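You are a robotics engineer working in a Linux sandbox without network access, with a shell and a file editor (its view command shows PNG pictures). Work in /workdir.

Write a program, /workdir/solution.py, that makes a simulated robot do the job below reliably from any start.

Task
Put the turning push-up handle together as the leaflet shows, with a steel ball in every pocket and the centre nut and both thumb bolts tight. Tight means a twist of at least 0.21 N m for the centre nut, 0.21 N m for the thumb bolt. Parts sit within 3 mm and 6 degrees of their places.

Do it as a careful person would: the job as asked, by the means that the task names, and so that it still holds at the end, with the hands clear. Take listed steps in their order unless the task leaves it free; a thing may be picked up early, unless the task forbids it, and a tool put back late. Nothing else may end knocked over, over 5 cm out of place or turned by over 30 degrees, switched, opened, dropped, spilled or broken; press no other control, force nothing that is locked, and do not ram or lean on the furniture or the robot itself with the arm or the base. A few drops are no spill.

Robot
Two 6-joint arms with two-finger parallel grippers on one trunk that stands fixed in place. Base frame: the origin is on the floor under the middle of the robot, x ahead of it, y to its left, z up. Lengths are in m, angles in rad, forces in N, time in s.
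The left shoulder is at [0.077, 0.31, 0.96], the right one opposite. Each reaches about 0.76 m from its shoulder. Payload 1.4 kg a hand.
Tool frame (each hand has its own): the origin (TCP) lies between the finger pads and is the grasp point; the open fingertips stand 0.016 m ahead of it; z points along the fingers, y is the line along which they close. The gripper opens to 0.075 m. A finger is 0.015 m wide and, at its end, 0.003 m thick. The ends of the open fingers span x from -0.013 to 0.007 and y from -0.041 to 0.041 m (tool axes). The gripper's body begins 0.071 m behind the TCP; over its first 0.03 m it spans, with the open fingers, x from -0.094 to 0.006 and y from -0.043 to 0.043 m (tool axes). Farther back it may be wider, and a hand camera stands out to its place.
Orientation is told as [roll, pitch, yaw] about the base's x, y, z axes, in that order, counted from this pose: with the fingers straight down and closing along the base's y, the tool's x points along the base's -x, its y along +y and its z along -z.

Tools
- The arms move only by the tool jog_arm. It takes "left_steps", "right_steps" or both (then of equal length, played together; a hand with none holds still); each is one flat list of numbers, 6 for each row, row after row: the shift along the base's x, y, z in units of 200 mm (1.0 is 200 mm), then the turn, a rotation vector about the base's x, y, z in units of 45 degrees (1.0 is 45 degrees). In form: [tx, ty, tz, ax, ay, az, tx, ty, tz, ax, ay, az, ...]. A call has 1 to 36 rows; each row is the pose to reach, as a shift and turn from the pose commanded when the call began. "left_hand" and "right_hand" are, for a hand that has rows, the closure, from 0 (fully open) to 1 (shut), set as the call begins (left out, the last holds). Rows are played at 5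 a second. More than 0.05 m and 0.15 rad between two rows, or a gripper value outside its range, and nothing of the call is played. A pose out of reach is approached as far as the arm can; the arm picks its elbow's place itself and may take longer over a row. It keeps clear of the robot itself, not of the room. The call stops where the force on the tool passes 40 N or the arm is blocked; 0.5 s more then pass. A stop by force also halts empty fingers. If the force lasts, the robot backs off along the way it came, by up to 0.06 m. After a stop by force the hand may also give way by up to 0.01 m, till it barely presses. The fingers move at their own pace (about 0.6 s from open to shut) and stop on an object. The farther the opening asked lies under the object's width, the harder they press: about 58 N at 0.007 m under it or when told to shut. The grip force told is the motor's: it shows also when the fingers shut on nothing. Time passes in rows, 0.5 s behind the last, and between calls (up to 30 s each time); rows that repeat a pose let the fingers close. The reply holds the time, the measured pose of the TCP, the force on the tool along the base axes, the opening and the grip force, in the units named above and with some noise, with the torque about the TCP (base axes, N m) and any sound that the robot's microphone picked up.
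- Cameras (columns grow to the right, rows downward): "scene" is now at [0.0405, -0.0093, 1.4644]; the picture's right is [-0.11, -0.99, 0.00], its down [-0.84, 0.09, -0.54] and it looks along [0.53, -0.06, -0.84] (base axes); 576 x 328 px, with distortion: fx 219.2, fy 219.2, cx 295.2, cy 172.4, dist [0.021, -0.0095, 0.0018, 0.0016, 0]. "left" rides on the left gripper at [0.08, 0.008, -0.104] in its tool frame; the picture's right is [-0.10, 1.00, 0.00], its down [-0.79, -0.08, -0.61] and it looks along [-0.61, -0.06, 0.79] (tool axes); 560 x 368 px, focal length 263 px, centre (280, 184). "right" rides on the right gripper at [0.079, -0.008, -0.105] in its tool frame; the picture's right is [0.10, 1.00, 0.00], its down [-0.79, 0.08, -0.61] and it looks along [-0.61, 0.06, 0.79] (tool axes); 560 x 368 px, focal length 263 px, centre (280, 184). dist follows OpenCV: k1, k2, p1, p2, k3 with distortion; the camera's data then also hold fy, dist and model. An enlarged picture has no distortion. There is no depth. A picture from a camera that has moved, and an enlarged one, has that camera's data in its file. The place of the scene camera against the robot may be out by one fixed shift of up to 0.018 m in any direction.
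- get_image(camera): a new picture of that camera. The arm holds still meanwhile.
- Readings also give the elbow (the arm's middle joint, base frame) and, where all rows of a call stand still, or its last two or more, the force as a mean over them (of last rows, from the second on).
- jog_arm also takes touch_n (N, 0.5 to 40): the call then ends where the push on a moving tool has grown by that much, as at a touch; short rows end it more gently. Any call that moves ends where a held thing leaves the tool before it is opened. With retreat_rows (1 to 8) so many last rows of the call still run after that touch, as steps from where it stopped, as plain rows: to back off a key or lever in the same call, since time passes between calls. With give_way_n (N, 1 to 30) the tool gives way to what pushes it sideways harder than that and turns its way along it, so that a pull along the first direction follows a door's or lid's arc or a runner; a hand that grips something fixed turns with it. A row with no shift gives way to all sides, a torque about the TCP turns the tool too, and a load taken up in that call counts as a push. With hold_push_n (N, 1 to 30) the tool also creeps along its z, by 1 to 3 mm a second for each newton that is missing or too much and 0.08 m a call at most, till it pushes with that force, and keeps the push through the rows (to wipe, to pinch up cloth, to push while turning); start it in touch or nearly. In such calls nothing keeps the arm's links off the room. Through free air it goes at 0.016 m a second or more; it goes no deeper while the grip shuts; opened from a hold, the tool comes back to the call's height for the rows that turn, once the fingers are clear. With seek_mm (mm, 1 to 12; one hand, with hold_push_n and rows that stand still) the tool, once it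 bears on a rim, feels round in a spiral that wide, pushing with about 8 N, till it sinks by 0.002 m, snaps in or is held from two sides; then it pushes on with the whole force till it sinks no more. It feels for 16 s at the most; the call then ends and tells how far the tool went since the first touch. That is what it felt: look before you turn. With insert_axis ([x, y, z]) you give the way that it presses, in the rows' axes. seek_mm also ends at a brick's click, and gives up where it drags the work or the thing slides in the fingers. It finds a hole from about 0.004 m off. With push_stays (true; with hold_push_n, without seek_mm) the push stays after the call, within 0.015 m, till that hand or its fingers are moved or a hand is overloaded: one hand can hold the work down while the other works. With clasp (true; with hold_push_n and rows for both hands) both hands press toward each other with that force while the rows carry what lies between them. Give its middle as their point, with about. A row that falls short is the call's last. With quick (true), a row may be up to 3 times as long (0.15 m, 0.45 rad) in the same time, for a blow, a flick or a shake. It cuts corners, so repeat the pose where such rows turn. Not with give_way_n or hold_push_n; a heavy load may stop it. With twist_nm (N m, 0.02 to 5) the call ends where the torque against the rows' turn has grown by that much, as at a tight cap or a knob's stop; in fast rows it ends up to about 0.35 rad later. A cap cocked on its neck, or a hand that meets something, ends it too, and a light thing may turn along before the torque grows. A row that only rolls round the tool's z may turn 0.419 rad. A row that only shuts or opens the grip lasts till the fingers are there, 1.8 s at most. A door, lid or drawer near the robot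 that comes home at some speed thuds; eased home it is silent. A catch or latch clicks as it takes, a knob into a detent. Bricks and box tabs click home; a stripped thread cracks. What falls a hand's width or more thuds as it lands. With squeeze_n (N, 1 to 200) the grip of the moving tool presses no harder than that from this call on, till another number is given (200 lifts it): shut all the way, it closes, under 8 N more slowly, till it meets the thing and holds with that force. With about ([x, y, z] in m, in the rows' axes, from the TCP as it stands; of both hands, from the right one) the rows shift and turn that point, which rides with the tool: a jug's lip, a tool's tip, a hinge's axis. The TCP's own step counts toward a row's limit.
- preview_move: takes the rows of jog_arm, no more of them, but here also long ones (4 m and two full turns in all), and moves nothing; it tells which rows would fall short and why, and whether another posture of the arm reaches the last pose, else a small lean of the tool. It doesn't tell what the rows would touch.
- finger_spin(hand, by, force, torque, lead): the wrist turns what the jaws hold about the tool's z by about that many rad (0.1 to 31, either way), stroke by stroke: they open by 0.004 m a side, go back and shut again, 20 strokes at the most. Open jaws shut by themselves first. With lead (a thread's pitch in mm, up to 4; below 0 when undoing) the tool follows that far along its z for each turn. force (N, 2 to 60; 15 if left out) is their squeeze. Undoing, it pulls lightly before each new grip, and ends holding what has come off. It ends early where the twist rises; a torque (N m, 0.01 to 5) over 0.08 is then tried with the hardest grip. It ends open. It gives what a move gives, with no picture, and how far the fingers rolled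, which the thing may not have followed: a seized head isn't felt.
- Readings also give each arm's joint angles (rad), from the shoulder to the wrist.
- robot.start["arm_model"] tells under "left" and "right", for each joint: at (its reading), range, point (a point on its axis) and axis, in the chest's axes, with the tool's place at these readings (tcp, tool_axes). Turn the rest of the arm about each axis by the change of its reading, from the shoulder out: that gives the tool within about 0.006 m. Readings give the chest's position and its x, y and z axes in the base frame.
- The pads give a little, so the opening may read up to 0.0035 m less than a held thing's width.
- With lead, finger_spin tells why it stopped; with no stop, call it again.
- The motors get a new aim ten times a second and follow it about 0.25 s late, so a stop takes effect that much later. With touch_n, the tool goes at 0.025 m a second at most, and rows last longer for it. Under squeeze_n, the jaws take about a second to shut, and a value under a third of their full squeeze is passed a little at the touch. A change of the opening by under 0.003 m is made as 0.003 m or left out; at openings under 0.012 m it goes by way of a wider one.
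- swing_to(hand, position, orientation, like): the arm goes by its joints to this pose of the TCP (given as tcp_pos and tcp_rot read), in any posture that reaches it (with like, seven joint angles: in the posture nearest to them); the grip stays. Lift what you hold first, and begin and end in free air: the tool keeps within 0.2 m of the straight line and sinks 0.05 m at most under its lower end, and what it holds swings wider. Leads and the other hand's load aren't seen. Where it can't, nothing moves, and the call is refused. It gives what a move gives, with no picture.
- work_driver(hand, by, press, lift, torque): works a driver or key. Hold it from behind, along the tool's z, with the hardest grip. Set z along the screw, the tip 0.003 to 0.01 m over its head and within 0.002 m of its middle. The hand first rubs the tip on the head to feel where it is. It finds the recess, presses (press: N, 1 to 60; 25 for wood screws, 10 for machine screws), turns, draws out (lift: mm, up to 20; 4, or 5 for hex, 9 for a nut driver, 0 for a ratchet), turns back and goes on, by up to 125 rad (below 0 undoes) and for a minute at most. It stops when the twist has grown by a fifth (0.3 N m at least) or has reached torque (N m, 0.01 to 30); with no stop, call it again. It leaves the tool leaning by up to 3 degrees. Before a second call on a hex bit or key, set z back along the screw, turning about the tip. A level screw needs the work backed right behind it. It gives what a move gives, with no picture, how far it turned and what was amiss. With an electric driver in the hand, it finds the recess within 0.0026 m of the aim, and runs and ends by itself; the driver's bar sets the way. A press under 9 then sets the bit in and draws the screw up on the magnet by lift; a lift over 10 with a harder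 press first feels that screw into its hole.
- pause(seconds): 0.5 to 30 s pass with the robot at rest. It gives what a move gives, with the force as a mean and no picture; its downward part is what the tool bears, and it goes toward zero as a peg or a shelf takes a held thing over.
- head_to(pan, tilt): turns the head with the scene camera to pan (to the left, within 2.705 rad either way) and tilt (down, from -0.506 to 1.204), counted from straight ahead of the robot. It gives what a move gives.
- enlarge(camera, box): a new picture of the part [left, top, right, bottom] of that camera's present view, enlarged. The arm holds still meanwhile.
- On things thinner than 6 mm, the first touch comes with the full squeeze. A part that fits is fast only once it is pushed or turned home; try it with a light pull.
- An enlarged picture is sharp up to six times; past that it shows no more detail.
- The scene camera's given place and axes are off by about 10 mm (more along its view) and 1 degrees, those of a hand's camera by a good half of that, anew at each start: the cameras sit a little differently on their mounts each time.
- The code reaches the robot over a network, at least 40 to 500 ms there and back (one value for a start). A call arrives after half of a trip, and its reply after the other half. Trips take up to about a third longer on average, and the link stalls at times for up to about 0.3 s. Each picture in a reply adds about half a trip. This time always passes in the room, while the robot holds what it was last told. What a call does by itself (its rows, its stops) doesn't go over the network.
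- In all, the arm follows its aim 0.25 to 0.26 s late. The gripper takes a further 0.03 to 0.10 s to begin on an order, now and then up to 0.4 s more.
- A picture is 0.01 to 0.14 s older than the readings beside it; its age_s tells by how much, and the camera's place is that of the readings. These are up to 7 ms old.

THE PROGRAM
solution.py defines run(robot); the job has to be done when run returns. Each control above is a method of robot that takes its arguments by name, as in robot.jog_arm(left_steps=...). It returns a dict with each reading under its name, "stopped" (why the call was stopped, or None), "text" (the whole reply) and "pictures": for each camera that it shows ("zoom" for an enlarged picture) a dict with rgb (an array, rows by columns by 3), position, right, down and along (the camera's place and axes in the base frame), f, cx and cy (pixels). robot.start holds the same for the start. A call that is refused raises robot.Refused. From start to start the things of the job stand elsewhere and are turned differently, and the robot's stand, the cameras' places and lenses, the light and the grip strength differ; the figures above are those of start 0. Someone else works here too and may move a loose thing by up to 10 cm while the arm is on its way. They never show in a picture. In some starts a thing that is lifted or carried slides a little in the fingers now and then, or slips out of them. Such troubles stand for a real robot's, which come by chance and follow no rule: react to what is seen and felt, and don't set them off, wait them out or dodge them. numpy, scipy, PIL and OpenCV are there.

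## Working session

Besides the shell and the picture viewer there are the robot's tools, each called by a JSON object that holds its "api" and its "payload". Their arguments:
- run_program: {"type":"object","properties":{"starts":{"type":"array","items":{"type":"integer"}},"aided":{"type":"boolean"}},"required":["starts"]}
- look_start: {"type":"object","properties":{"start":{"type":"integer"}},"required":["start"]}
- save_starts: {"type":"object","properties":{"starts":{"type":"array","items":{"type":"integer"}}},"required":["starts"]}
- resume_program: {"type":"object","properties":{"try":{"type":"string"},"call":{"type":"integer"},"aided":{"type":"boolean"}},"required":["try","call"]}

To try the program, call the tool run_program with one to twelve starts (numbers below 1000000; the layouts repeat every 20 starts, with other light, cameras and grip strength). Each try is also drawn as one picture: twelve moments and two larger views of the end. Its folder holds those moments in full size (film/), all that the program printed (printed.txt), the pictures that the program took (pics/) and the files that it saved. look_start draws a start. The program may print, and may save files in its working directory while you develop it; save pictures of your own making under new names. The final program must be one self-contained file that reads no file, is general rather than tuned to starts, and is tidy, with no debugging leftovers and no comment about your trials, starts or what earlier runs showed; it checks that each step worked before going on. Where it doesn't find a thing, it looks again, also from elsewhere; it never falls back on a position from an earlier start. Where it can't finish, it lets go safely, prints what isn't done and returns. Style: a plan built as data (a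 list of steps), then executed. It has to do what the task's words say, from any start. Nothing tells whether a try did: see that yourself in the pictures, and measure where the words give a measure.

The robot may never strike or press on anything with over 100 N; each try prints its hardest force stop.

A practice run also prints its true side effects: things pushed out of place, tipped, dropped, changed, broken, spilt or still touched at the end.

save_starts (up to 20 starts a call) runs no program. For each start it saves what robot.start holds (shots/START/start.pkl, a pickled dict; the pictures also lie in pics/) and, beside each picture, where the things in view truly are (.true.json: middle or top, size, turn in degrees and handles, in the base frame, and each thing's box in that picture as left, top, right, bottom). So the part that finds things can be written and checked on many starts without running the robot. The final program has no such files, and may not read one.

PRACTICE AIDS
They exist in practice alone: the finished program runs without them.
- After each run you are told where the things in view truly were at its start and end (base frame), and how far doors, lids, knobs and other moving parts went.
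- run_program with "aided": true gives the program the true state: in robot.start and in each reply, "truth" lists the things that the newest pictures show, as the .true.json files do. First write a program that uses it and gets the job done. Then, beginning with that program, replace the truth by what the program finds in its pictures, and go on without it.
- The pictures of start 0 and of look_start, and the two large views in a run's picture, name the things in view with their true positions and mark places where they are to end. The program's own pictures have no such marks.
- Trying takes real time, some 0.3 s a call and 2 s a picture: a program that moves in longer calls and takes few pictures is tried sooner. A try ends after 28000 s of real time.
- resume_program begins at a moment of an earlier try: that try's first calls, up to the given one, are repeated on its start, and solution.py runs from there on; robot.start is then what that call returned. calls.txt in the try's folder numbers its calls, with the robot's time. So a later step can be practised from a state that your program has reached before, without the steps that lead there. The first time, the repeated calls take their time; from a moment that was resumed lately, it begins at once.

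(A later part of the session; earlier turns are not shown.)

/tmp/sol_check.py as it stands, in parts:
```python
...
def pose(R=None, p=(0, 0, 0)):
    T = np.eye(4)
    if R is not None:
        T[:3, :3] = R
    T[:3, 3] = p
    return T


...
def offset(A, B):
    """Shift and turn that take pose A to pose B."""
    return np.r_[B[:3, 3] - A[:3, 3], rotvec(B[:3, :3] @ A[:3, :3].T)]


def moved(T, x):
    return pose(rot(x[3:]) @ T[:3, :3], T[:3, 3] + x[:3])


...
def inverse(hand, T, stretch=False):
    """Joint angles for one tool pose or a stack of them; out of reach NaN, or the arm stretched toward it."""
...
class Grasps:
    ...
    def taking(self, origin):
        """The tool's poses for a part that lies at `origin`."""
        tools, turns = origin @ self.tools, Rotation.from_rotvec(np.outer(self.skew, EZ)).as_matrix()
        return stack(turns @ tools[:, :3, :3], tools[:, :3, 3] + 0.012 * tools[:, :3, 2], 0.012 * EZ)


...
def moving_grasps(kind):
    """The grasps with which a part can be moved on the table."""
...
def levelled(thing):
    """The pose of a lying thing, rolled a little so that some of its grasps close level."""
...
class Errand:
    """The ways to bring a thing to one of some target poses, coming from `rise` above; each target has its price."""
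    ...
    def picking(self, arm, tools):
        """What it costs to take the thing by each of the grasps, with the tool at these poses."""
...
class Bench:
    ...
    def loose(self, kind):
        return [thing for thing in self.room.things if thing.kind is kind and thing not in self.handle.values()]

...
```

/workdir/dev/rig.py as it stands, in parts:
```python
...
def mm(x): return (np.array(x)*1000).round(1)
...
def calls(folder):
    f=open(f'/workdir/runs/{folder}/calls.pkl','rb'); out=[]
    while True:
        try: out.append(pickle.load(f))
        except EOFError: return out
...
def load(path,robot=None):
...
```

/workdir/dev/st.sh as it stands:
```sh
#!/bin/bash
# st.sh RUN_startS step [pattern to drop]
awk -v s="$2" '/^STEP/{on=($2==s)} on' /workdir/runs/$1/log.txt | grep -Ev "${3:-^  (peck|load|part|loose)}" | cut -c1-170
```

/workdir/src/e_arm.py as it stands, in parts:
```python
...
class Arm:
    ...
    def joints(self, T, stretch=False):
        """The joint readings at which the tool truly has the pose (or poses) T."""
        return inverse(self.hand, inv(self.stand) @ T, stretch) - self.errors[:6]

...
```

```bash
cd /workdir && sed -n 260,400p src/k_bench.py; bash dev/st.sh 060_start208 2 XXXX | cut -c1-200 | head -30; cat dev/tr.py | head -30
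```

```text
            T = shifted(T, (chance.choice(spots) - Thing(thing.kind, T).middle) * (1, 1, 0))
            if distance_to(solids, apply(T, skin(thing.kind))).min() > 0.018:
                places.append(T)
            if len(places) == count:
                break
        return places

    def move(self, way):
        """Moves a thing on the table; tells whether it lay as the way has it."""
        if not self.take(way):
            return False
        self.put_down(way.arm, way.target, inv(way.grasp))
        self.room.mishaps.pop()
        return True

    def take(self, way):
        """Takes a thing up, unless it turns out to lie otherwise than the way has it.
        The grasp counts as a mishap till the thing has come to its target."""
        arm, thing = way.arm, way.thing
        note(" take", thing.kind.name, thing.middle, arm.hand, "cost", round(way.cost, 2), slants(way), mm([way.width, way.opening]), round(way.skew / DEG))  # DEV
        self.park(arm)
        self.room.mishaps.append(way.tool)
        on_handle = thing in self.askew
        self.askew = [part for part in self.askew if part is not thing]
        try:
            if not self.reach_for(way):
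                self.room.mishaps.pop()
                return False
            arm.open_to(0, 5, squeeze_n=SQUEEZE[thing.kind])
            arm.grip = inv(arm.tool) @ turned(thing.pose, way.skew * EZ, apply(arm.tool, 0.012 * EZ))
        finally:
            arm.assume(arm.errors)
        if not way.fits(arm.gap):
            arm.open_to(max(way.opening, arm.gap + 0.01), 3)
            raise Trouble(f"the fingers missed the {thing.kind.name}")
        arm.load, arm.way, arm.origin, thing.pose = thing, way, None if on_handle else arm.held, None
        gripped = arm.gap
        arm.back_off(0.05 if on_handle else 0.018)
        arm.back_off(0.025, retreat(arm.tool))
        if not way.fits(arm.gap) or arm.gap < gripped - 0.0012 and not way.skew:
            raise Trouble(f"the {thing.kind.name} slipped in the fingers")
        return True

    def reach_for(self, way):
        """Brings the open fingers round a thing, looking at it twice on the way, unless it has rolled."""
        arm, thing, tool, back = way.arm, way.thing, way.tool, retreat(way.tool)
        distances = np.array([0.03, 0.045, 0.06, 0.08])
        hovers = np.array([shifted(tool, distance * back) for distance in distances])
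        free = np.minimum(self.room.clearance(arm, hovers, way.opening), 0.02) - 0.01 * distances
        first = distances[np.argmax(np.where(slack(arm.joints(hovers)) > 0.04, free, -1))]
        arm.open_to(way.opening)
        self.room.travel(arm, shifted(tool, first * back))
        for distance, reach in ((first, 0.018), (0.015, 0.005)):
            if distance < first:
                arm.line(shifted(tool, distance * back))
            before = Thing(thing.kind, thing.pose)
            self.see_loose(arm, thing, reach)
            turn = offset(before.pose, thing.pose)[3:]
            if thing.kind is BAR and distance == first and abs(wrap(turn @ thing.axis, np.pi)) > 13 * DEG:
                return False
            tool = turned(tool, turn if thing.kind in (NUT, DISC) else swing(before.axis, thing.axis), thing.middle)
            if norm((arm.tool - shifted(tool, distance * back))[:2, 3]) > 0.005:
                arm.line(shifted(tool, distance * back))
        arm.come_to(tool, back)
        return True

    def tool_for(self, arm, place):
        """The tool's pose that has the load at a place, turned about the vertical as its way was planned."""
        tool = place @ inv(arm.grip)
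        if arm.load.kind is BAR:
            return tool
        return turned(tool, offset(tool, arm.way.target @ arm.way.grasp)[5] * EZ, place[:3, 3])

    def let_go(self, arm, place, name=None, wider=0.012, back=None):
        """Opens the fingers on a thing that now rests at a place, which has a name if it is one in the handle."""
        arm.open_to(arm.gap + wider, 4)
        thing, arm.load = arm.load, None
        thing.pose = place
        if name:
            self.handle[name], self.turns[name], self.unchecked = thing, 0.0, (arm, name)
            self.room.mishaps.pop()
        arm.back_off(0.04, retreat(arm.tool) if back is None else back)

    def put_down(self, arm, place, grip):
        """Sets the load down on the table; it sits in the fingers about as `grip` has it."""
        kind, tool = arm.load.kind, place @ inv(grip)
        self.room.travel(arm, shifted(tool, 0.025 * EZ))
        try:
            self.see_load(arm)
        except Trouble:
            if not arm.way.fits(arm.gap):
                raise
        held, resting_thing = Thing(kind, tool @ arm.grip), Thing(kind, place)
        tool = shifted(turned(tool, swing(held.axis, resting_thing.axis), held.middle), resting_thing.middle - held.middle)
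        arm.come_to(shifted(tool, 0.003 * EZ))
        arm.press(tool, 1.0, arm.tool[:3, 3])
        self.let_go(arm, tool @ arm.grip)

    def put_back(self, arm):
        """Sets the load down where it came from, or else wherever there is room, at the worst in any way up."""
        with contextlib.suppress(Trouble):
            arm.back_off(0.035)
        kind, places = arm.load.kind, self.resting_places(arm.load, 150)
        turns = self.room.chance.choice(LOOKING_TURNS, 150)
        anyhow = [pose(R, Thing(kind, T).middle) @ arm.grip for R, T in zip(turns, places)]
        anyhow = [shifted(T, (TABLE_Z - apply(T, skin(kind))[:, 2].min()) * EZ) for T in anyhow]
        if kind is BOLT:
            places = [T @ pose(rz(k * np.pi / 3)) for T in places for k in range(6)]
        elif kind is BAR:
            places = [T for place in places[:50] for T in alike(BAR, place)[:2]]
            places = [T @ pose(rx(k * np.pi / 10)) for T in places for k in range(20)]
        choices = [(T, -3.0) for T in [arm.origin] if T is not None]
        choices += [(T, 0.0) for T in places] + [(T, 10.0) for T in anyhow]
        places, costs = map(np.array, zip(*choices))
        tools = places @ inv(arm.grip)
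        costs += np.maximum(strain(arm, tools), strain(arm, all_shifted(tools, 0.025 * EZ)))
        free = np.flatnonzero(np.isfinite(costs))
        costs[free] += crowding(self.room.clearance(arm, tools[free], arm.gap + 0.012, floor=TABLE_Z - 0.003), -0.002)
        self.put_down(arm, places[costs.argmin()], arm.grip)

    def make_safe(self):
        """Puts back what a hand holds and takes the hands away."""
        for arm in self.arms:
            if self.is_parked(arm) and not arm.load:
                continue
            arm.relax()
            if arm.load and arm.way.fits(arm.gap):
                self.put_back(arm)
                continue
            if arm.load:
                self.room.things.remove(arm.load)
                arm.load = None
            arm.open_to(arm.gap + 0.01, 3)
            with contextlib.suppress(Trouble):
                arm.back_off(0.03, retreat(arm.tool))
        self.park()
STEP 2 bring far parts nearer @call 73 t=163
  nearer bar 1.1 1.1 0
  nearer bolt 0.3 0.3 0
  nearer bolt 2.2 inf 60
 take bolt [ 0.703 -0.012  0.749] left cost 3.68 [48, 48] [29. 43.] 0
  loose bolt 0.93 123 [   2.6    0.    -1.2 -234.7  319.3   73.2]
  loose bolt 0.99 143 [ -0.7  -1.5  -2.   10.6  17.4 -19.7]
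   ! stopped in row 5 (left hand): the force on the tool passed its limit at 40 N (the readings are from after the stop); the commanded pose is now the measured one stops
bring far parts nearer: the left arm didn't get through a move (stopped in row 5 (left hand): the force on the tool passed its limit at 40 N (the readings are from after 
  survey base [0.521 0.131 0.752] weak {'ball': 0.39} missing [] built 1
  nearer bar 1.4 1.4 0
  nearer bolt 0.3 0.3 0
  nearer bolt 3.0 inf 60
 take bolt [ 0.704 -0.025  0.749] left cost 4.5 [48, 48] [29. 43.] 0
  loose bolt 0.88 109 [  1.2  -1.1  -2.2 -37.2  88.6  24.9]
  loose bolt 0.9 150 [ 5.7 -1.   0.6 15.2 13.1 16.9]
   ! None left hand out of reach, approached as far as the arm can: row 7 (row 7: the arm is stretched; short by 0.003 m and 0.0 rad) | stops so far: 1, the hardest at 40
bring far parts nearer: the fingers missed the bolt
  survey base [0.521 0.131 0.752] weak {'ball': 0.37} missing [] built 1
  nearer bar 1.4 1.4 0
  nearer bolt 5.0 inf 60
 take bolt [ 0.704 -0.025  0.749] left cost 6.7 [53, 51] [29. 43.] 0
  loose bolt 0.86 116 [  0.9  -1.1  -1.3 -40.4  79.   25.3]
  loose bolt 0.99 108 [ 1.4 -0.5  0.6 -4.4 -4.7  3.2]
  load 0.95 91 [  2.3  -6.    3.7  -4.2 -43.3   3.5] 0.0275
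  nearer bolt 0.3 0.3 0
  TRUTH base[0,0,27]
# usage: tr.py RUN from to name...   -> truth of things relative to base along the calls
import sys
exec(open('/workdir/dev/rig.py').read())
run,a,b=sys.argv[1],int(sys.argv[2]),int(sys.argv[3]); C=calls(run)
for n in range(a,min(b,len(C))):
    name,k,r=C[n]; tr=r.get('truth') or []
    base=[t for t in tr if t['name']=='handle base']
    c=np.array(base[0]['centre'])*(1,1,0)+(0,0,.74) if base else np.zeros(3)
    hand='left' if any(x.startswith('left') for x in k) or k.get('camera')=='left' else 'right'
    print(n,name[:3],hand[0],mm(r[hand+'_tcp_pos']) if hand+'_tcp_pos' in r else '',r.get(hand+'_finger_gap',''),' '.join(f"{t['name'].split()[-1]}{mm(np.array(t['centre'])-c)}t{t['tilt']}" for t in tr if any(w in t['name'] for w in sys.argv[4:]) and (not base or norm(np.array(t['centre'])-c)<.15)))
```

```bash
cd /workdir && cat > dev/t66.py <<'E'
import sys
exec(open('/workdir/dev/rig.py').read())
run,a,b=sys.argv[1],int(sys.argv[2]),int(sys.argv[3]); C=calls(run)
for n in range(a,min(b,len(C))):
    name,k,r=C[n]
    hand='left' if any(x.startswith('left') for x in k) or k.get('camera')=='left' else 'right'
    s=k.get(hand+'_steps')
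    last=np.round(np.reshape(s,(-1,6))[-1]*[200,200,200,45,45,45],1) if s else ''
    print(n,name[:3],hand[0],len(s)//6 if s else '',last,mm(r[hand+'_tcp_pos']) if hand+'_tcp_pos' in r else '',np.round(r.get(hand+'_tcp_rot',0),2),r.get(hand+'_ft_force'),r.get(hand+'_finger_gap',''),np.round(r.get(hand+'_joint angles',0),2))
E
python dev/t66.py 060_start208 73 88
```

```text
73 enl r    0 None  0
74 jog l 1 [0. 0. 0. 0. 0. 0.] [ 249.9  431.2 1051.1] [-0.03 -0.39  0.5 ] [-0.2, -0.6, 0.4] 0.0429 [-0.64 -0.3   0.    1.8   1.26  1.49 -0.12]
75 jog l 34 [ 398.4 -392.6 -207.8    6.1  -31.8  -78.9] [651.   39.9 848.8] [ 0.27 -0.86 -1.08] [0.5, -0.6, 0.9] 0.0429 [ 0.37  1.02  0.    1.04  0.22  1.29 -0.46]
76 enl l    0 None  0
77 jog l 8 [ 22.5 -19.2 -57.1   1.6   1.4   0.8] [673.1  19.2 790.2] [ 0.26 -0.83 -1.07] [-3.1, 1.4, 0.5] 0.0429 [ 0.4   1.31  0.    0.68  0.32  1.32 -0.45]
78 enl l    0 None  0
79 jog l 10 [  2.8  -2.4 -10.3   1.1   1.4  -0.9] [676.7  16.3 780.8] [ 0.24 -0.81 -1.07] [-3.3, 2.0, 0.9] 0.0429 [ 0.4   1.42  0.    0.48  0.43  1.32 -0.46]
80 jog l 6 [ 0.5 -1.1 -5.5  0.3  0.4 -0.5] [674.6  17.  768.9] [ 0.22 -0.79 -1.06] [-4.4, 1.5, 0.8] 0.0429 [ 0.4   1.49  0.    0.37  0.5   1.32 -0.46]
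81 jog l 6 [ 2.6 -2.4  2.4 -0.4 -0.9 -0.1] [662.2  21.4 739.1] [ 0.17 -0.73 -1.03] [0.4, -1.3, -3.4] 0.0429 [ 0.4   1.59  0.    0.25  0.58  1.32 -0.47]
82 jog l 26 [13.8 -9.2 12.4 -2.  -4.4  0.1] [675.4  18.4 747.5] [ 0.22 -0.79 -1.06] [-1.6, -0.4, -2.1] 0.0429 [ 0.39  1.62  0.    0.21  0.54  1.31 -0.47]
83 jog l 2 [0. 0. 2. 0. 0. 0.] [683.9  13.2 768.7] [ 0.26 -0.83 -1.09] [-0.2, 0.0, 1.2] 0.0429 [ 0.4   1.58  0.    0.23  0.51  1.31 -0.47]
84 jog l 3 [0. 0. 0. 0. 0. 0.] [684.3  13.4 769.7] [ 0.27 -0.83 -1.1 ] [0.0, 0.0, 1.5] 0.0528 [ 0.4   1.57  0.    0.24  0.5   1.31 -0.47]
85 jog l 7 [-8.9  7.8 27.5  0.  -0.   0. ] [662.3  24.4 769.9] [ 0.21 -0.78 -1.06] [-5.8, 1.5, -1.0] 0.0531 [ 0.39  1.33  0.    0.69  0.35  1.31 -0.47]
86 jog l 36 [-414.9  404.6  274.4   -5.7   27.3   80.1] [ 250.4  428.8 1059. ] [-0.03 -0.39  0.51] [-1.2, -0.4, -0.2] 0.0531 [-0.63 -0.3   0.    1.76  1.29  1.5  -0.11]
87 jog l 2 [0. 0. 0. 0. 0. 0.] [ 250.4  428.8 1059. ] [-0.03 -0.39  0.51] [-0.6, -0.1, -1.5] 0.0531 [-0.63 -0.3   0.    1.76  1.29  1.5  -0.11]
```

```bash
cd /workdir && sed -n 95,166p src/a_geometry.py; python - <<'E'
import pickle,glob
f=sorted(glob.glob('/workdir/shots/*/start.pkl'))[0]
s=pickle.load(open(f,'rb'))
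for j in s['arm_model']['left']['joints'] if 'joints' in s['arm_model']['left'] else s['arm_model']['left'].items(): print(j)
E
```

```text
def moved(T, x):
    return pose(rot(x[3:]) @ T[:3, :3], T[:3, 3] + x[:3])


def heading(v):
    return float(np.arctan2(v[1], v[0]))


def wrap(a, period=2 * np.pi):
    return (a + period / 2) % period - period / 2


def standing(xy, yaw=0.0, z=TABLE_Z):
    return pose(rz(yaw), (xy[0], xy[1], z))


# ---------------------------------------------------------------- arm kinematics

SIDE = {"left": 1, "right": -1}
DOWN = np.diag([-1.0, 1.0, -1.0])
UPPER_ARM, FOREARM, WRIST = 0.264, (0.245, 0.06), 0.074
HAND = np.array([-0.044, 0, -0.1663])
JOINT_LOW = np.array([-2.5, -1.536, -1.536, -3.107, -1.536, -2.059])
JOINT_HIGH = np.array([2.5, 2.059, 1.483, -0.035, 1.536, 2.059])


def shoulder(hand):
    return np.array([0.06, 0.3 * SIDE[hand], 0.96])


def links(hand, q):
    """Elbow, wrist pitch joint, wrist centre and tool pose at the joint angles q."""
    R = rz(q[0])
    p = shoulder(hand) + 0.02 * R[:, 0]
    points = []
    for angle, link in zip(q[1:4], ((0, 0, UPPER_ARM), (FOREARM[0], 0, FOREARM[1]), (0, 0, -WRIST))):
        R = R @ ry(angle)
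        p = p + R @ link
        points.append(p)
    R = R @ rx(q[4]) @ rz(q[5])
    return np.array(points), pose(R @ DOWN, p + R @ HAND)


def forward(hand, q):
    return links(hand, q)[1]


def inverse(hand, T, stretch=False):
    """Joint angles for one tool pose or a stack of them; out of reach NaN, or the arm stretched toward it."""
    R = T[..., :3, :3] @ DOWN
    w = T[..., :3, 3] - R @ HAND - shoulder(hand)
    pan = np.arctan2(w[..., 1], w[..., 0])
    c, s = np.cos(pan)[..., None], np.sin(pan)[..., None]
    ahead, across = c * R[..., 0, :] + s * R[..., 1, :], c * R[..., 1, :] - s * R[..., 0, :]
    pitch = np.arctan2(ahead[..., 2], R[..., 2, 2])
    x = np.hypot(w[..., 0], w[..., 1]) - 0.02 + WRIST * np.sin(pitch)
    z = w[..., 2] + WRIST * np.cos(pitch)
    fore = np.hypot(*FOREARM)
    cos_bend = (x * x + z * z - UPPER_ARM ** 2 - fore ** 2) / (2 * UPPER_ARM * fore)
    bend = np.where((abs(cos_bend) <= 1) | stretch, np.arccos(np.clip(cos_bend, -1, 1)), np.nan)
    lift = np.arctan2(x, z) - np.arctan2(fore * np.sin(bend), UPPER_ARM + fore * np.cos(bend))
    elbow = bend - np.arctan2(*FOREARM)
    return np.stack([pan, lift, elbow, pitch - lift - elbow, np.arcsin(np.clip(-across[..., 2], -1, 1)),
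                     np.arctan2(across[..., 0], across[..., 1])], -1)


def slack(q):
    """How far the joints are from their ends and the elbow from being straight (rad)."""
    room = np.minimum(q - JOINT_LOW, JOINT_HIGH - q).min(-1)
    return np.nan_to_num(np.minimum(room, 0.5 * (q[..., 2] + np.arctan2(*FOREARM) - 0.15)), nan=-1.0)
('at', [-0.52971, 0.08587, 0.0, 1.60919, 1.44374, 1.59139, -0.52883])
('range', [[-2.58309, 3.01942], [-1.53589, 2.05949], [0.0, 0.0], [0.03491, 3.05433], [-1.53589, 1.53589], [0.03491, 3.10669], [-2.05949, 2.05949]])
('point', [[0.06, 0.3, -0.0409], [0.0773, 0.3101, 0.0], [0.0773, 0.3101, 0.0], [0.0968, 0.3215, 0.263], [0.313, 0.4481, 0.2922], [0.3473, 0.4682, 0.2183], [0.3129, 0.4489, 0.1829]])
('axis', [[0.0, 0.0, -1.0], [-0.5053, 0.8629, 0.0], [0.0, 0.0, 0.0], [-0.5053, 0.8629, 0.0], [-0.5053, 0.8629, 0.0], [0.8629, 0.5053, 0.0028], [0.0079, -0.0191, 0.9998]])
('slides', [False, False, False, False, False, False, False])
('tcp', [0.2679, 0.4514, 0.0523])
('tool_axes', [[-1.0, -0.0011, 0.0079], [-0.0009, 0.9998, 0.0191], [-0.0079, 0.0191, -0.9998]])
```

```bash
cd /workdir && cat > dev/t67.py <<'E'
import sys,glob,os
exec(open('/workdir/dev/rig.py').read())
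for run in sys.argv[1:]:
    C=calls(run); aim={}
    def rd(r,h): return pose(Rotation.from_euler('xyz',r[h+'_tcp_rot']).as_matrix()@DOWN,r[h+'_tcp_pos'])
    for n,(name,k,r) in enumerate(C):
        for h in SIDE:
            if h not in aim and h+'_tcp_pos' in r: aim[h]=rd(r,h)
            s=k.get(h+'_steps')
            if not s: continue
            last=np.reshape(s,(-1,6))[-1]*np.repeat((.2,np.pi/4),3)
            aim[h]=moved(aim[h],last)
            qa=inverse(h,aim[h],True); qr=inverse(h,rd(r,h),True)
            b=np.arctan2(*FOREARM)
            if min(qa[2],qr[2])+b<0.45: print(run,n,h[0],'aim bend %.2f read %.2f'%(qa[2]+b,qr[2]+b),'lag',np.round(qa-qr,3),'miss',mm(offset(aim[h],rd(r,h))[:3]),'STOP' if r.get('stopped') else '', 'short' if 'out of reach' in r['text'] else '')
            if 'is now the measured one' in r['text'] or 'out of reach' in r['text']: aim[h]=rd(r,h)
E
python dev/t67.py 060_start208 060_start200 060_start218 060_start209 060_start313 060_start306 060_start301 | cut -c1-170 | head -70
```

```text
060_start208 50 r aim bend 0.38 read 0.39 lag [ 0.002  0.01  -0.01   0.     0.001 -0.003] miss [ 0.2 -1.3  2.5]  
060_start208 77 l aim bend 0.41 read 0.44 lag [-0.002  0.016 -0.025  0.019  0.007  0.003] miss [0.7 0.3 3.6]  
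060_start208 79 l aim bend 0.15 read 0.24 lag [-0.001  0.046 -0.087  0.061  0.002 -0.006] miss [ 1.5 -0.3  4.5]  
060_start208 80 l aim bend 0.00 read 0.13 lag [-0.002  0.06  -0.131  0.075  0.    -0.007] miss [-1.1  1.5 -1.9]  
060_start208 81 l aim bend 0.00 read 0.03 lag [-0.002 -0.029 -0.03  -0.023 -0.    -0.003] miss [-16.2   8.4 -34.1]  
060_start208 82 l aim bend 0.00 read 0.05 lag [-0.013 -0.022 -0.045 -0.035  0.014  0.002] miss [-16.7  14.5 -38.1] STOP 
060_start208 83 l aim bend 0.05 read 0.05 lag [ 0.003  0.023  0.     0.027 -0.002 -0.   ] miss [ 8.5 -5.2 19.2]  
060_start208 84 l aim bend 0.05 read 0.00 lag [ 0.003 -0.001  0.053 -0.003 -0.006  0.004] miss [ 8.9 -5.  20.2]  
060_start208 85 l aim bend 0.42 read 0.45 lag [ 0.006  0.003 -0.03   0.019 -0.007 -0.001] miss [-4.2 -1.8 -7.1]  
060_start208 107 l aim bend 0.25 read 0.24 lag [-0.001  0.002  0.008 -0.025 -0.001  0.002] miss [-2.2  1.7  1.1]  
060_start208 109 l aim bend 0.00 read 0.00 lag [-0.001 -0.018  0.    -0.036  0.     0.002] miss [-10.4   5.4 -16.9]  
060_start208 110 l aim bend 0.00 read 0.05 lag [ 0.     0.019 -0.047 -0.04  -0.003  0.003] miss [-13.    6.5 -12.2]  short
060_start208 111 l aim bend 0.04 read 0.00 lag [ 0.001 -0.009  0.036 -0.02  -0.002  0.001] miss [ 1.2 -1.   5.6]  
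060_start208 112 l aim bend 0.02 read 0.02 lag [ 0.002  0.041 -0.002  0.004 -0.003  0.002] miss [ 6.6 -3.7 26.6]  
060_start208 113 l aim bend 0.00 read 0.15 lag [ 0.001  0.103 -0.154  0.087 -0.005 -0.002] miss [ 5.  -2.2 19. ]  
060_start208 114 l aim bend 0.00 read 0.14 lag [-0.002  0.088 -0.142  0.077 -0.004 -0.004] miss [ 3.7  0.4 12.5]  
060_start208 115 l aim bend 0.00 read 0.11 lag [ 0.002  0.08  -0.115  0.059 -0.005 -0.003] miss [ 3.  -2.4 15.3]  
060_start208 116 l aim bend 0.00 read 0.12 lag [ 0.002  0.085 -0.125  0.062 -0.004 -0.004] miss [ 2.6 -1.9 15. ]  
060_start208 117 l aim bend 0.18 read 0.15 lag [-0.     0.003  0.032 -0.018  0.004  0.001] miss [ 3.4 -2.1 12.2]  
060_start208 118 l aim bend 0.18 read 0.21 lag [ 0.001  0.038 -0.025  0.008  0.002  0.   ] miss [ 2.3 -2.5 16.3]  
060_start208 119 l aim bend 0.43 read 0.41 lag [ 0.002  0.015  0.021 -0.02   0.001 -0.001] miss [ 2.2 -2.9 15. ]  
060_start208 140 l aim bend 0.35 read 0.41 lag [ 0.     0.052 -0.058  0.041 -0.001 -0.006] miss [ 2.9 -1.6 17.1]  
060_start208 142 l aim bend 0.11 read 0.13 lag [ 0.001  0.033 -0.018  0.009 -0.002 -0.004] miss [ 4.1 -1.7 16.1]  
060_start208 143 l aim bend 0.16 read 0.15 lag [ 0.     0.016  0.013 -0.01  -0.005 -0.007] miss [ 4.  -1.2 13.8]  
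060_start208 144 l aim bend 0.13 read 0.16 lag [ 0.002  0.034 -0.023  0.007 -0.008 -0.009] miss [ 3.  -1.4 13.8]  
060_start208 145 l aim bend 0.13 read 0.13 lag [ 0.004  0.027 -0.    -0.001 -0.011 -0.007] miss [ 4.5 -2.9 17.1]  
060_start208 146 l aim bend 0.41 read 0.38 lag [ 0.006  0.002  0.028 -0.026 -0.014 -0.011] miss [ 1.3 -2.9  7.7]  
060_start200 39 l aim bend 0.35 read 0.35 lag [-0.002  0.006 -0.004  0.008 -0.001  0.001] miss [2.2 0.2 2.3]  
060_start200 925 l aim bend 0.44 read 0.44 lag [ 0.003 -0.002  0.005  0.004 -0.012 -0.   ] miss [ 0.5 -1.5 -1.4]  
060_start218 49 r aim bend 0.45 read 0.44 lag [ 0.003 -0.001  0.008 -0.001 -0.005 -0.003] miss [1.6 0.5 2.1]  
060_start218 577 r aim bend 0.37 read 0.39 lag [ 0.004  0.004 -0.023  0.014 -0.008 -0.006] miss [-1.7 -0.7 -3.7]  
060_start218 579 r aim bend 0.25 read 0.31 lag [ 0.001  0.04  -0.059  0.04  -0.001  0.003] miss [ 1.8 -0.8  6.4]  
060_start218 580 r aim bend 0.33 read 0.37 lag [ 0.001  0.028 -0.035  0.021  0.001  0.002] miss [ 1.1 -1.   6.3]  
060_start218 582 r aim bend 0.28 read 0.30 lag [ 0.     0.011 -0.021  0.016  0.    -0.001] miss [ 0.7 -0.2  0.7]  
060_start218 583 r aim bend 0.30 read 0.27 lag [-0.001 -0.009  0.031 -0.012 -0.002 -0.003] miss [3.1 0.9 4.1]  
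060_start218 584 r aim bend 0.34 read 0.32 lag [-0.    -0.013  0.018 -0.013 -0.004 -0.001] miss [-0.7  0.8 -2. ]  
060_start218 585 r aim bend 0.33 read 0.32 lag [ 0.001 -0.008  0.014 -0.006 -0.006  0.001] miss [ 0.6  0.4 -0.5]  
060_start218 586 r aim bend 0.33 read 0.33 lag [ 0.001  0.     0.003  0.002 -0.003  0.001] miss [ 1.3 -0.   1.4]  
060_start218 587 r aim bend 0.33 read 0.33 lag [ 0.001 -0.001  0.002 -0.002 -0.004 -0.   ] miss [-0.1 -0.   0.3]  
060_start218 588 r aim bend 0.29 read 0.28 lag [ 0.001 -0.007  0.006 -0.001 -0.003 -0.   ] miss [-0.  -0.1 -1.9]  
060_start218 589 r aim bend 0.25 read 0.25 lag [ 0.    -0.01  -0.     0.006 -0.003  0.001] miss [-0.   0.2 -5.2]  
060_start209 19 r aim bend 0.43 read 0.42 lag [ 0.004  0.003  0.013 -0.013 -0.002 -0.006] miss [ 1.1 -1.4  4.5]  
060_start209 39 l aim bend 0.38 read 0.37 lag [ 0.004  0.001  0.015 -0.011 -0.004 -0.01 ] miss [-0.7 -2.   4.5]  
060_start209 53 l aim bend 0.42 read 0.42 lag [ 0.002  0.006 -0.004  0.008 -0.004 -0.005] miss [ 0.9 -1.2  2.1]  
060_start313 19 l aim bend 0.40 read 0.41 lag [-0.003  0.009 -0.008  0.006  0.004  0.005] miss [1.  0.3 2.2]  
060_start313 57 r aim bend 0.44 read 0.41 lag [ 0.    -0.005  0.022 -0.015  0.007 -0.003] miss [ 1.5 -0.4  2.8]  
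060_start313 128 r aim bend 0.43 read 0.42 lag [-0.001 -0.002  0.011 -0.006  0.007 -0.003] miss [ 0.9 -0.2  1.3]  
060_start313 928 r aim bend 0.41 read 0.41 lag [-0.007  0.013 -0.009  0.006  0.009 -0.006] miss [0.6 2.6 4.7]  
060_start313 929 r aim bend 0.36 read 0.38 lag [-0.007  0.012 -0.015  0.001  0.009 -0.007] miss [-1.7  2.   2. ]  
060_start313 931 r aim bend 0.39 read 0.39 lag [-0.005 -0.007  0.007 -0.004  0.009  0.001] miss [-0.7  1.5 -2.2]  
060_start313 932 r aim bend 0.38 read 0.34 lag [-0.005 -0.007  0.036 -0.025  0.006 -0.003] miss [1.7 2.5 5.7]  
060_start313 933 r aim bend 0.39 read 0.35 lag [-0.005 -0.013  0.034 -0.017  0.004 -0.007] miss [1.9 2.5 2.3]  
060_start313 934 r aim bend 0.39 read 0.37 lag [-0.004 -0.01   0.015 -0.007  0.    -0.002] miss [ 0.1  2.1 -1.2]  
060_start313 935 r aim bend 0.35 read 0.34 lag [-0.004 -0.017  0.01  -0.008  0.    -0.002] miss [-2.8  1.5 -7.4]  
060_start313 936 r aim bend 0.40 read 0.38 lag [-0.006 -0.022  0.026 -0.012  0.003  0.001] miss [-0.4  2.8 -5.2]  
060_start306 19 r aim bend 0.39 read 0.42 lag [ 0.003  0.021 -0.03   0.017 -0.005 -0.004] miss [-0.1 -1.1  2.5]  
060_start306 43 r aim bend 0.39 read 0.37 lag [-0.002 -0.001  0.019 -0.007  0.006 -0.001] miss [2.4 1.  3.8]  
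060_start306 49 l aim bend 0.38 read 0.37 lag [-0.005  0.001  0.008 -0.008 -0.001  0.002] miss [1.7 2.3 2.6]  
060_start306 120 l aim bend 0.40 read 0.37 lag [-0.    -0.004  0.029 -0.021  0.003 -0.001] miss [ 0.6 -1.   5.8]  
060_start306 827 r aim bend 0.32 read 0.34 lag [-0.004  0.014 -0.021  0.013  0.01  -0.01 ] miss [0.1 0.7 2.8]  
060_start306 828 r aim bend 0.31 read 0.32 lag [-0.001  0.009 -0.016  0.013  0.004 -0.009] miss [ 0.2 -0.4  1.2]  
060_start306 829 r aim bend 0.30 read 0.30 lag [-0.001  0.006 -0.005  0.001  0.001 -0.006] miss [0.1 0.4 1.8]  
060_start306 830 r aim bend 0.30 read 0.28 lag [-0.001 -0.005  0.016 -0.003  0.001 -0.008] miss [2.1 0.1 2.1]  
060_start306 831 r aim bend 0.27 read 0.23 lag [-0.001 -0.036  0.036 -0.02   0.    -0.006] miss [ -2.7   1.2 -11.2]  
060_start306 832 r aim bend 0.37 read 0.35 lag [ 0.004 -0.027  0.017 -0.012 -0.005 -0.014] miss [ -3.7  -1.1 -11.4]  
060_start301 33 l aim bend 0.44 read 0.45 lag [ 0.004  0.    -0.004  0.003 -0.006  0.003] miss [-1.  -0.8 -1.5]  
060_start301 51 r aim bend 0.41 read 0.40 lag [ 0.004  0.012  0.005  0.006 -0.003 -0.003] miss [4.1 1.  7.4]  
060_start301 433 l aim bend 0.42 read 0.40 lag [ 0.002 -0.008  0.017 -0.012  0.003  0.004] miss [-0.8 -1.   0.7]  
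060_start301 636 r aim bend 0.45 read 0.44 lag [ 0.005  0.006  0.008 -0.016  0.001 -0.001] miss [ 0.1 -3.2  4.9]  
060_start301 638 r aim bend 0.36 read 0.38 lag [ 0.005  0.015 -0.014 -0.008 -0.001 -0.   ] miss [-1.9 -3.   3.9]  
```

```bash
cd /workdir && cat dev/rig.py | head -120; cat src/f_room.py
```

```text
"""Dev harness: logging proxy, notes, checkpoints."""
import glob,pickle,json,sys,time,os,traceback
def note(*a): print(*a)
def brief(t): return ' | '.join(l for l in t.split('\n') if l and not l.startswith(('left_','right_','chest','head pan','clock','left joints','right joints')))[:300]
def tilt(T): return float(np.arccos(np.clip(T[2,2],-1,1)))
def mm(x): return (np.array(x)*1000).round(1)
for _f in sorted(glob.glob(os.environ.get('SRC',globals().get('SRC','/workdir/src'))+'/*.py')): exec(compile(open(_f).read(),_f,'exec'))
np.set_printoptions(precision=3,suppress=True,linewidth=170,legacy='1.25')
KINDS={k.name:k for k in (BASE,BALL,BUSH,NUT,UPRIGHT,DISC,BAR,BOLT,TRAY,REST,BLOCK)}
NAMES={'handle base':BASE,'steel ball':BALL,'bronze bush':BUSH,'centre nut':NUT,'upright':UPRIGHT,'turning disc':DISC,'grip bar':BAR,'thumb bolt':BOLT}
class Logged:
    def __init__(s,robot):
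        s.robot=robot; s.start=robot.start; s.Refused=robot.Refused; s.n=0; s.pics=0; s.f=open('calls.pkl','wb'); s.truth=robot.start.get('truth') or []; s.last=robot.start
        s.dump('start',{},robot.start)
    def dump(s,name,k,r):
        e={a:b for a,b in r.items() if a!='pictures'}
        e['pictures']={c:{a:b for a,b in p.items() if a!='rgb'} for c,p in r.get('pictures',{}).items()}
        pickle.dump((name,k,e),s.f); s.f.flush()
    def __getattr__(s,name):
        def call(**k):
            r=getattr(s.robot,name)(**k); s.n+=1; s.dump(name,k,r)
            if 'clock' in r: s.last=r
            if r.get('truth'): s.truth=r['truth']
            if name=='jog_arm':
                t=brief(r['text'])
                if any(w in t for w in ('thud','crack','click','sound','micro')): print('   SOUND',s.n,t)
            return r
        return call
def calls(folder):
    f=open(f'/workdir/runs/{folder}/calls.pkl','rb'); out=[]
    while True:
        try: out.append(pickle.load(f))
        except EOFError: return out
def slants(way): return [round(float(np.degrees(np.arccos(np.clip(-T[2,2],-1,1))))) for T in (way.tool,way.target@way.grasp)]
def surveyed(bench,finder):
    low={}
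    for n,sc,ok,_ in finder.log:
        if ok: low[n]=min(low.get(n,9),sc)
    miss=[k.name for k,n in STOCK.items() if sum(t.kind is k for t in bench.room.things)<n]
    print('  survey base',bench.handle['base'].middle,'weak',{k:v for k,v in low.items() if v<.4},'missing',miss,'built',len(bench.handle))
    if not os.path.exists('map.pkl'): pickle.dump(dict(rgb=finder.view.rgb,f=finder.view.f,cx=finder.view.centre[0]+.5,cy=finder.view.centre[1]+.5,**dict(zip(('right','down','along','position'),finder.view.told[:3].T))),open('map.pkl','wb'))
def ball_dev(bench,arm,ball):
    e=[k for k in bench.empty_pockets() if norm((bench.pocket(k)-ball.pose)[:3,3])>.01]
    if e: print('  EMPTY',end=''); bench.measure(arm,Thing(BALL,bench.pocket(e[0])),reach=.003)
MID={'base':.027,'ball':0,'bush':.013,'disc':.013,'nut':.0083,'upright':.0305,'bar':0,'bolt':.0455}
def look_dev(bench,arm,part,place):
    if not bench.robot.truth: return
    def err(kind,T):
        p=apply(T,MID[kind.name]*EZ); c=[np.array(t['centre']) for t in bench.robot.truth if NAMES.get(t['name']) is kind]
        return min((p-x for x in c),key=norm) if c else np.full(3,np.nan)
    e=err(arm.load.kind,arm.held)-err(part.kind,part.pose); d=unit(place[:3,3]-(arm.tool@arm.mount)[:3,3]); h=unit(d*(1,1,0))
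    print('  LOOK',arm.load.kind.name,'at',mm((arm.held-place)[:3,3]),'err fwd/side/up',mm([e@h,e@np.cross(EZ,h),e[2]]),'sight',round(np.degrees(np.arccos(np.clip(-d[2],-1,1)))),'tilt',round(tilt(arm.held)/DEG,1))
class P_(pickle.Pickler):
    def persistent_id(s,o):
        if isinstance(o,Kind): return o.name
        if isinstance(o,Logged): return 'robot'
def save(bench,name):
    def enc(o):
        if isinstance(o,Kind): return ('K',o.name)
    ids={}
    def conv(o):
        if isinstance(o,Kind): return ('$kind',o.name)
        if isinstance(o,Logged): return ('$robot',)
        if type(o).__name__ in ('Bench','Room','Arm','Thing','Table','Way'):
            if id(o) in ids: return ('$ref',id(o))
            ids[id(o)]=1; return ('$obj',id(o),type(o).__name__,{k:conv(v) for k,v in vars(o).items()})
        if isinstance(o,list): return [conv(v) for v in o]
        if isinstance(o,dict): return {k:conv(v) for k,v in o.items()}
        return o
    pickle.dump(conv(bench),open(name,'wb'))
def load(path,robot=None):
    objs={}
    def back(o):
        if isinstance(o,tuple) and len(o) and isinstance(o[0],str) and o[0][0]=='$':
            if o[0]=='$kind': return KINDS[o[1]]
            if o[0]=='$robot': return robot
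            if o[0]=='$ref': return objs[o[1]]
            x=objs[o[1]]=object.__new__(globals()[o[2]])
            for k,v in o[3].items(): setattr(x,k,back(v))
            return x
        if isinstance(o,list): return [back(v) for v in o]
        if isinstance(o,dict): return {k:back(v) for k,v in o.items()}
        return o
    return back(pickle.load(open(path,'rb')))
def truth_near(robot,bench):
    b=[t for t in robot.truth if t['name']=='handle base'] ; c=np.array(b[0]['centre']) if b else bench.handle['base'].middle
    return ' '.join(f"{t['name'].split()[-1]}{mm(np.array(t['centre'])-c*(1,1,0)-(0,0,.74)).round().astype(int).tolist()}{'t%d'%t['tilt'] if t['tilt'] else ''}".replace(' ','') for t in robot.truth if t['name'] in NAMES and norm((np.array(t['centre'])-c)[:2])<.08 and (t['name']!='steel ball' or 'bush' not in bench.handle))
def dev_run(robot,**k):
    out=sys.stdout; sys.stdout=open('log.txt','w',buffering=1)
    try: dev_run_(robot,**k)
    finally: sys.stdout=out; L=open('log.txt').read().split('\n'); print([l[:70] for l in L if l[:1] not in ' S'][-4:])
def dev_run_(robot,resume=None,upto=99):
    robot=Logged(robot); first=0; t0=time.time()
    if resume:
        folder,first=resume; bench=load(f'/workdir/runs/{folder}/step{first}.pkl',robot); bench.__dict__.setdefault('turns',{n:0.0 for n in bench.handle})
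    else: bench=Bench(robot)
    for index,step in list(enumerate(PLAN))[first:upto]:
        save(bench,f'step{index}.pkl'); print(f'STEP {index} {step.what} @call {robot.n} t={time.time()-t0:.0f}')
        try: ok=carry_out(bench,step)
        except Exception: print('CRASH',traceback.format_exc()[-900:]); return
        if robot.truth and index>1: print('  TRUTH',truth_near(robot,bench))
        if not ok:
            print('FAILED',index,step.what)
            try: bench.make_safe()
            except Trouble as e: print('safe',e)
            return
    save(bench,f'step{upto}.pkl'); print('DONE @call',robot.n,f't={time.time()-t0:.0f}')
# ---------------------------------------------------------------- keeping clear

def tool_turn(yaw, pitch=0.0, lean=0.0):
    """Fingers down, pitched toward the camera's side, leaned about the tool's x and turned about the vertical."""
    return rz(yaw) @ ry(-pitch) @ rx(lean) @ DOWN


def stack(turns, place, tool_point=(0, 0, 0)):
    """Tool poses with these orientations that put a point of the tool at a place."""
    T = np.tile(np.eye(4), (len(turns), 1, 1))
    T[:, :3, :3] = turns
    T[:, :3, 3] = place - T[:, :3, :3] @ np.asarray(tool_point, float)
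    return T


def all_shifted(T, d):
    T = T.copy()
    T[..., :3, 3] += d
    return T


WRIST_SPHERES = np.array([(0, 0, 0.085, 0.06), (0.07, 0, 0.025, 0.045), (-0.1, 0, 0.09, 0.055)])
TRUNK = [brick((-0.2, -0.36, 0), (0.165, 0.36, 0.86)), brick((-0.2, -0.22, 0), (0.05, 0.22, 1.1))]
LOOKING_TURNS = np.array([tool_turn(yaw * DEG, pitch * DEG, lean * DEG) for yaw in range(-180, 180, 20)
                          for pitch in (-30, -15, 0, 15, 30) for lean in (-30, -15, 0, 15, 30)])


class Room:
    """What stands where, and ways for the arms between it."""

    def __init__(self):
        self.things, self.furniture = [], []
        self.mishaps = []       # tool poses with which taking something went wrong
        self.chance = np.random.default_rng(0)

    def solids(self, ignore=()):
        things = [thing for thing in self.things if thing not in ignore and thing.pose is not None]
        return TRUNK + self.furniture + [solid for thing in things for solid in thing.solids()]

    def screens(self, thing, ignore=()):
        """The things that may hide some of this one."""
        return [(t.kind.shape, t.pose) for t in self.things if t is not thing and t not in ignore and t.pose is not None
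                and norm(t.middle - thing.middle) < t.kind.radius + thing.kind.radius + 0.06]

    def clearance(self, arm, tools, gap, ignore=(), load=None, grip=None, floor=TABLE_Z):
        """For each tool pose, how far the fingers and the load stay from other things; the rest of the hand
        and the wrist count as a little larger than they are."""
        spheres = hand_spheres(gap)
        if load is not None:
            points = apply(grip, skin(load.kind))
            spheres = np.vstack([spheres, np.c_[points, np.zeros(len(points))]])
        P = np.einsum("nij,kj->nki", tools[:, :3, :3], spheres[:, :3]) + tools[:, None, :3, 3]
        q = arm.joints(tools, True)
        link = Rotation.from_euler("ZY", np.c_[q[:, 0], q[:, 1:4].sum(1)]).as_matrix()
        wrist = P[:, len(hand_spheres(gap)) - 1, None] + np.einsum("nij,kj->nki", link, WRIST_SPHERES[:, :3])
        P, radii = np.concatenate([P, wrist], 1), np.r_[spheres[:, 3], WRIST_SPHERES[:, 3]]
        gaps = np.minimum(distance_to(self.solids(ignore), P), P[..., 2] - floor) - radii
        return np.where(radii > 0, np.maximum(gaps - 0.006, 0.6 * gaps - 0.0012), gaps).min(1)

    def route(self, arm, end, margin=0.025):
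        """Joint waypoints from where the arm is to the joint readings `end`, clear of everything."""
        start = inverse(arm.hand, arm.aim, True)
        ends = [arm.at(start), arm.at(end)]
        at_ends = self.clearance(arm, np.array(ends), arm.gap, load=arm.load, grip=arm.grip)

        def worst(points):
            lack = -1.0
                count = norm(arm.at(a)[:3, 3] - arm.at(b)[:3, 3]) / 0.012 + abs(a - b).max() / 0.12
                tools = np.array([arm.at(q) for q in np.linspace(a, b, int(np.clip(count, 3, 70)))])
                needed = np.min([gap - 0.002 + 0.2 * np.linalg.norm(tools[:, :3, 3] - T[:3, 3], axis=1)
                                 for gap, T in zip(at_ends, ends)], 0)
                gaps = self.clearance(arm, tools, arm.gap, load=arm.load, grip=arm.grip)
                lack = max(lack, (np.minimum(needed, margin) - gaps).max())
            return lack

        def raised(q, rise):
            for back in (0, 0.3, 0.7, 1.2):
                T = arm.at(q)
                inward = unit((shoulder(arm.hand) - T[:3, 3]) * (1, 1, 0))
                up = arm.joints(shifted(T, rise * (EZ + back * inward)))
                if slack(up) > 0.04:
                    return up
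            return q - (0, 2 * rise, 0, 0, 0, 0)

        routes = [[start, end]] + [[start, raised(start, rise), raised(end, rise), end] for rise in (0.04, 0.08, 0.13)]
        for points in routes:
            if worst(points) <= 0:
                return points[1:]
        for _ in range(30):
            rise = self.chance.uniform(0.03, 0.15)
            middle = arm.joints(pose(tool_turn(*self.chance.normal(0, (0.6, 0.2, 0.2))), np.r_[
                shoulder(arm.hand)[:2] + self.chance.uniform((0.18, -0.25), (0.38, 0.25)), 0.93 + rise]))
            points = [start, raised(start, rise), middle, raised(end, rise), end]
            if slack(middle) > 0.05 and worst(points) <= 0:
                return points[1:]
        lack, best = min((worst(points), k) for k, points in enumerate(routes))
        if lack > 0.6 * margin:
            raise Trouble(f"the {arm.hand} arm has no free way")
        return routes[best][1:]

    def travel(self, arm, T):
        end = np.clip(arm.joints(T, True), JOINT_LOW, JOINT_HIGH)
        if not norm(offset(arm.at(end), T) * (1, 1, 1, 0.1, 0.1, 0.1)) < 0.012:
            raise Trouble(f"a place is out of the {arm.hand} arm's reach")
        arm.sweep(self.route(arm, end), 0.025 if arm.load else 0.04)

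    def vantages(self, arm, point, ahead, margin=0.02):
        """Free tool poses from which the hand's camera sees a point, `ahead` of the fingers."""
        tools = stack(LOOKING_TURNS, point, (0, 0, ahead))
        tools = tools[slack(arm.joints(tools)) > 0.1]
        if len(tools):
            tools = tools[self.clearance(arm, tools, arm.gap, load=arm.load, grip=arm.grip) > margin]
        return tools
```

```bash
cd /workdir && cat > dev/t68.py <<'E'
import sys
exec(open('/workdir/dev/rig.py').read())
b=load(f'/workdir/runs/{sys.argv[1]}/step2.pkl')
B=np.arctan2(*FOREARM)
for th in b.loose(BOLT)+b.loose(BAR):
    print(th.kind.name,th.middle,th.axis)
    e=Errand(b.room,th,moving_grasps(th.kind),None,0); tools=e.grasps.taking(levelled(th))
    for arm in b.arms:
        c=e.picking(arm,tools); q=arm.joints(tools); bend=q[:,2]+B
        for lo in (0.23,.35,.45,.55,.65):
            m=np.where(bend>lo,c,np.inf); k=np.argmin(m)
            if np.isfinite(m[k]): print('  ',arm.hand,'bend>',lo,'cost %.2f bend %.2f slant %d w %.4f skew %d'%(m[k],bend[k],np.degrees(np.arccos(-tools[k,2,2])),e.grasps.width[k],e.grasps.skew[k]/DEG), 'q',q[k].round(2))
E
python dev/t68.py 060_start208 | cut -c1-150
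```

```text
bolt [ 0.521 -0.155  0.749] [ 0.709 -0.692  0.135]
   left bend> 0.23 cost 1.20 bend 0.70 slant 47 w 0.0060 skew 0 q [-0.78  1.24 -0.64 -1.48 -0.03  0.01]
   left bend> 0.35 cost 1.20 bend 0.70 slant 47 w 0.0060 skew 0 q [-0.78  1.24 -0.64 -1.48 -0.03  0.01]
   left bend> 0.45 cost 1.20 bend 0.70 slant 47 w 0.0060 skew 0 q [-0.78  1.24 -0.64 -1.48 -0.03  0.01]
   left bend> 0.55 cost 1.20 bend 0.70 slant 47 w 0.0060 skew 0 q [-0.78  1.24 -0.64 -1.48 -0.03  0.01]
   left bend> 0.65 cost 1.20 bend 0.70 slant 47 w 0.0060 skew 0 q [-0.78  1.24 -0.64 -1.48 -0.03  0.01]
   right bend> 0.23 cost 0.30 bend 0.89 slant 15 w 0.0060 skew 0 q [ 0.26  1.04 -0.44 -0.74 -0.2  -1.05]
   right bend> 0.35 cost 0.30 bend 0.89 slant 15 w 0.0060 skew 0 q [ 0.26  1.04 -0.44 -0.74 -0.2  -1.05]
   right bend> 0.45 cost 0.30 bend 0.89 slant 15 w 0.0060 skew 0 q [ 0.26  1.04 -0.44 -0.74 -0.2  -1.05]
   right bend> 0.55 cost 0.30 bend 0.89 slant 15 w 0.0060 skew 0 q [ 0.26  1.04 -0.44 -0.74 -0.2  -1.05]
   right bend> 0.65 cost 0.30 bend 0.89 slant 15 w 0.0060 skew 0 q [ 0.26  1.04 -0.44 -0.74 -0.2  -1.05]
bolt [ 0.703 -0.012  0.749] [-0.655  0.744  0.131]
   left bend> 0.23 cost 2.22 bend 0.49 slant 48 w 0.0290 skew 0 q [-0.39  1.33 -0.84 -1.35 -0.27 -0.45]
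   left bend> 0.35 cost 2.22 bend 0.49 slant 48 w 0.0290 skew 0 q [-0.39  1.33 -0.84 -1.35 -0.27 -0.45]
   left bend> 0.45 cost 2.22 bend 0.49 slant 48 w 0.0290 skew 0 q [-0.39  1.33 -0.84 -1.35 -0.27 -0.45]
   left bend> 0.55 cost 2.52 bend 0.60 slant 50 w 0.0290 skew 0 q [-0.39  1.3  -0.73 -1.46 -0.29 -0.44]
   left bend> 0.65 cost 2.62 bend 0.67 slant 50 w 0.0290 skew 0 q [-0.43  1.27 -0.66 -1.52 -0.15 -0.55]
bar [ 0.68  -0.215  0.756] [ 0.592  0.806 -0.018]
   right bend> 0.23 cost 1.13 bend 0.71 slant 37 w 0.0300 skew 0 q [ 0.01  1.17 -0.62 -1.1   0.43  0.84]
   right bend> 0.35 cost 1.13 bend 0.71 slant 37 w 0.0300 skew 0 q [ 0.01  1.17 -0.62 -1.1   0.43  0.84]
   right bend> 0.45 cost 1.13 bend 0.71 slant 37 w 0.0300 skew 0 q [ 0.01  1.17 -0.62 -1.1   0.43  0.84]
   right bend> 0.55 cost 1.13 bend 0.71 slant 37 w 0.0300 skew 0 q [ 0.01  1.17 -0.62 -1.1   0.43  0.84]
   right bend> 0.65 cost 1.13 bend 0.71 slant 37 w 0.0300 skew 0 q [ 0.01  1.17 -0.62 -1.1   0.43  0.84]
```

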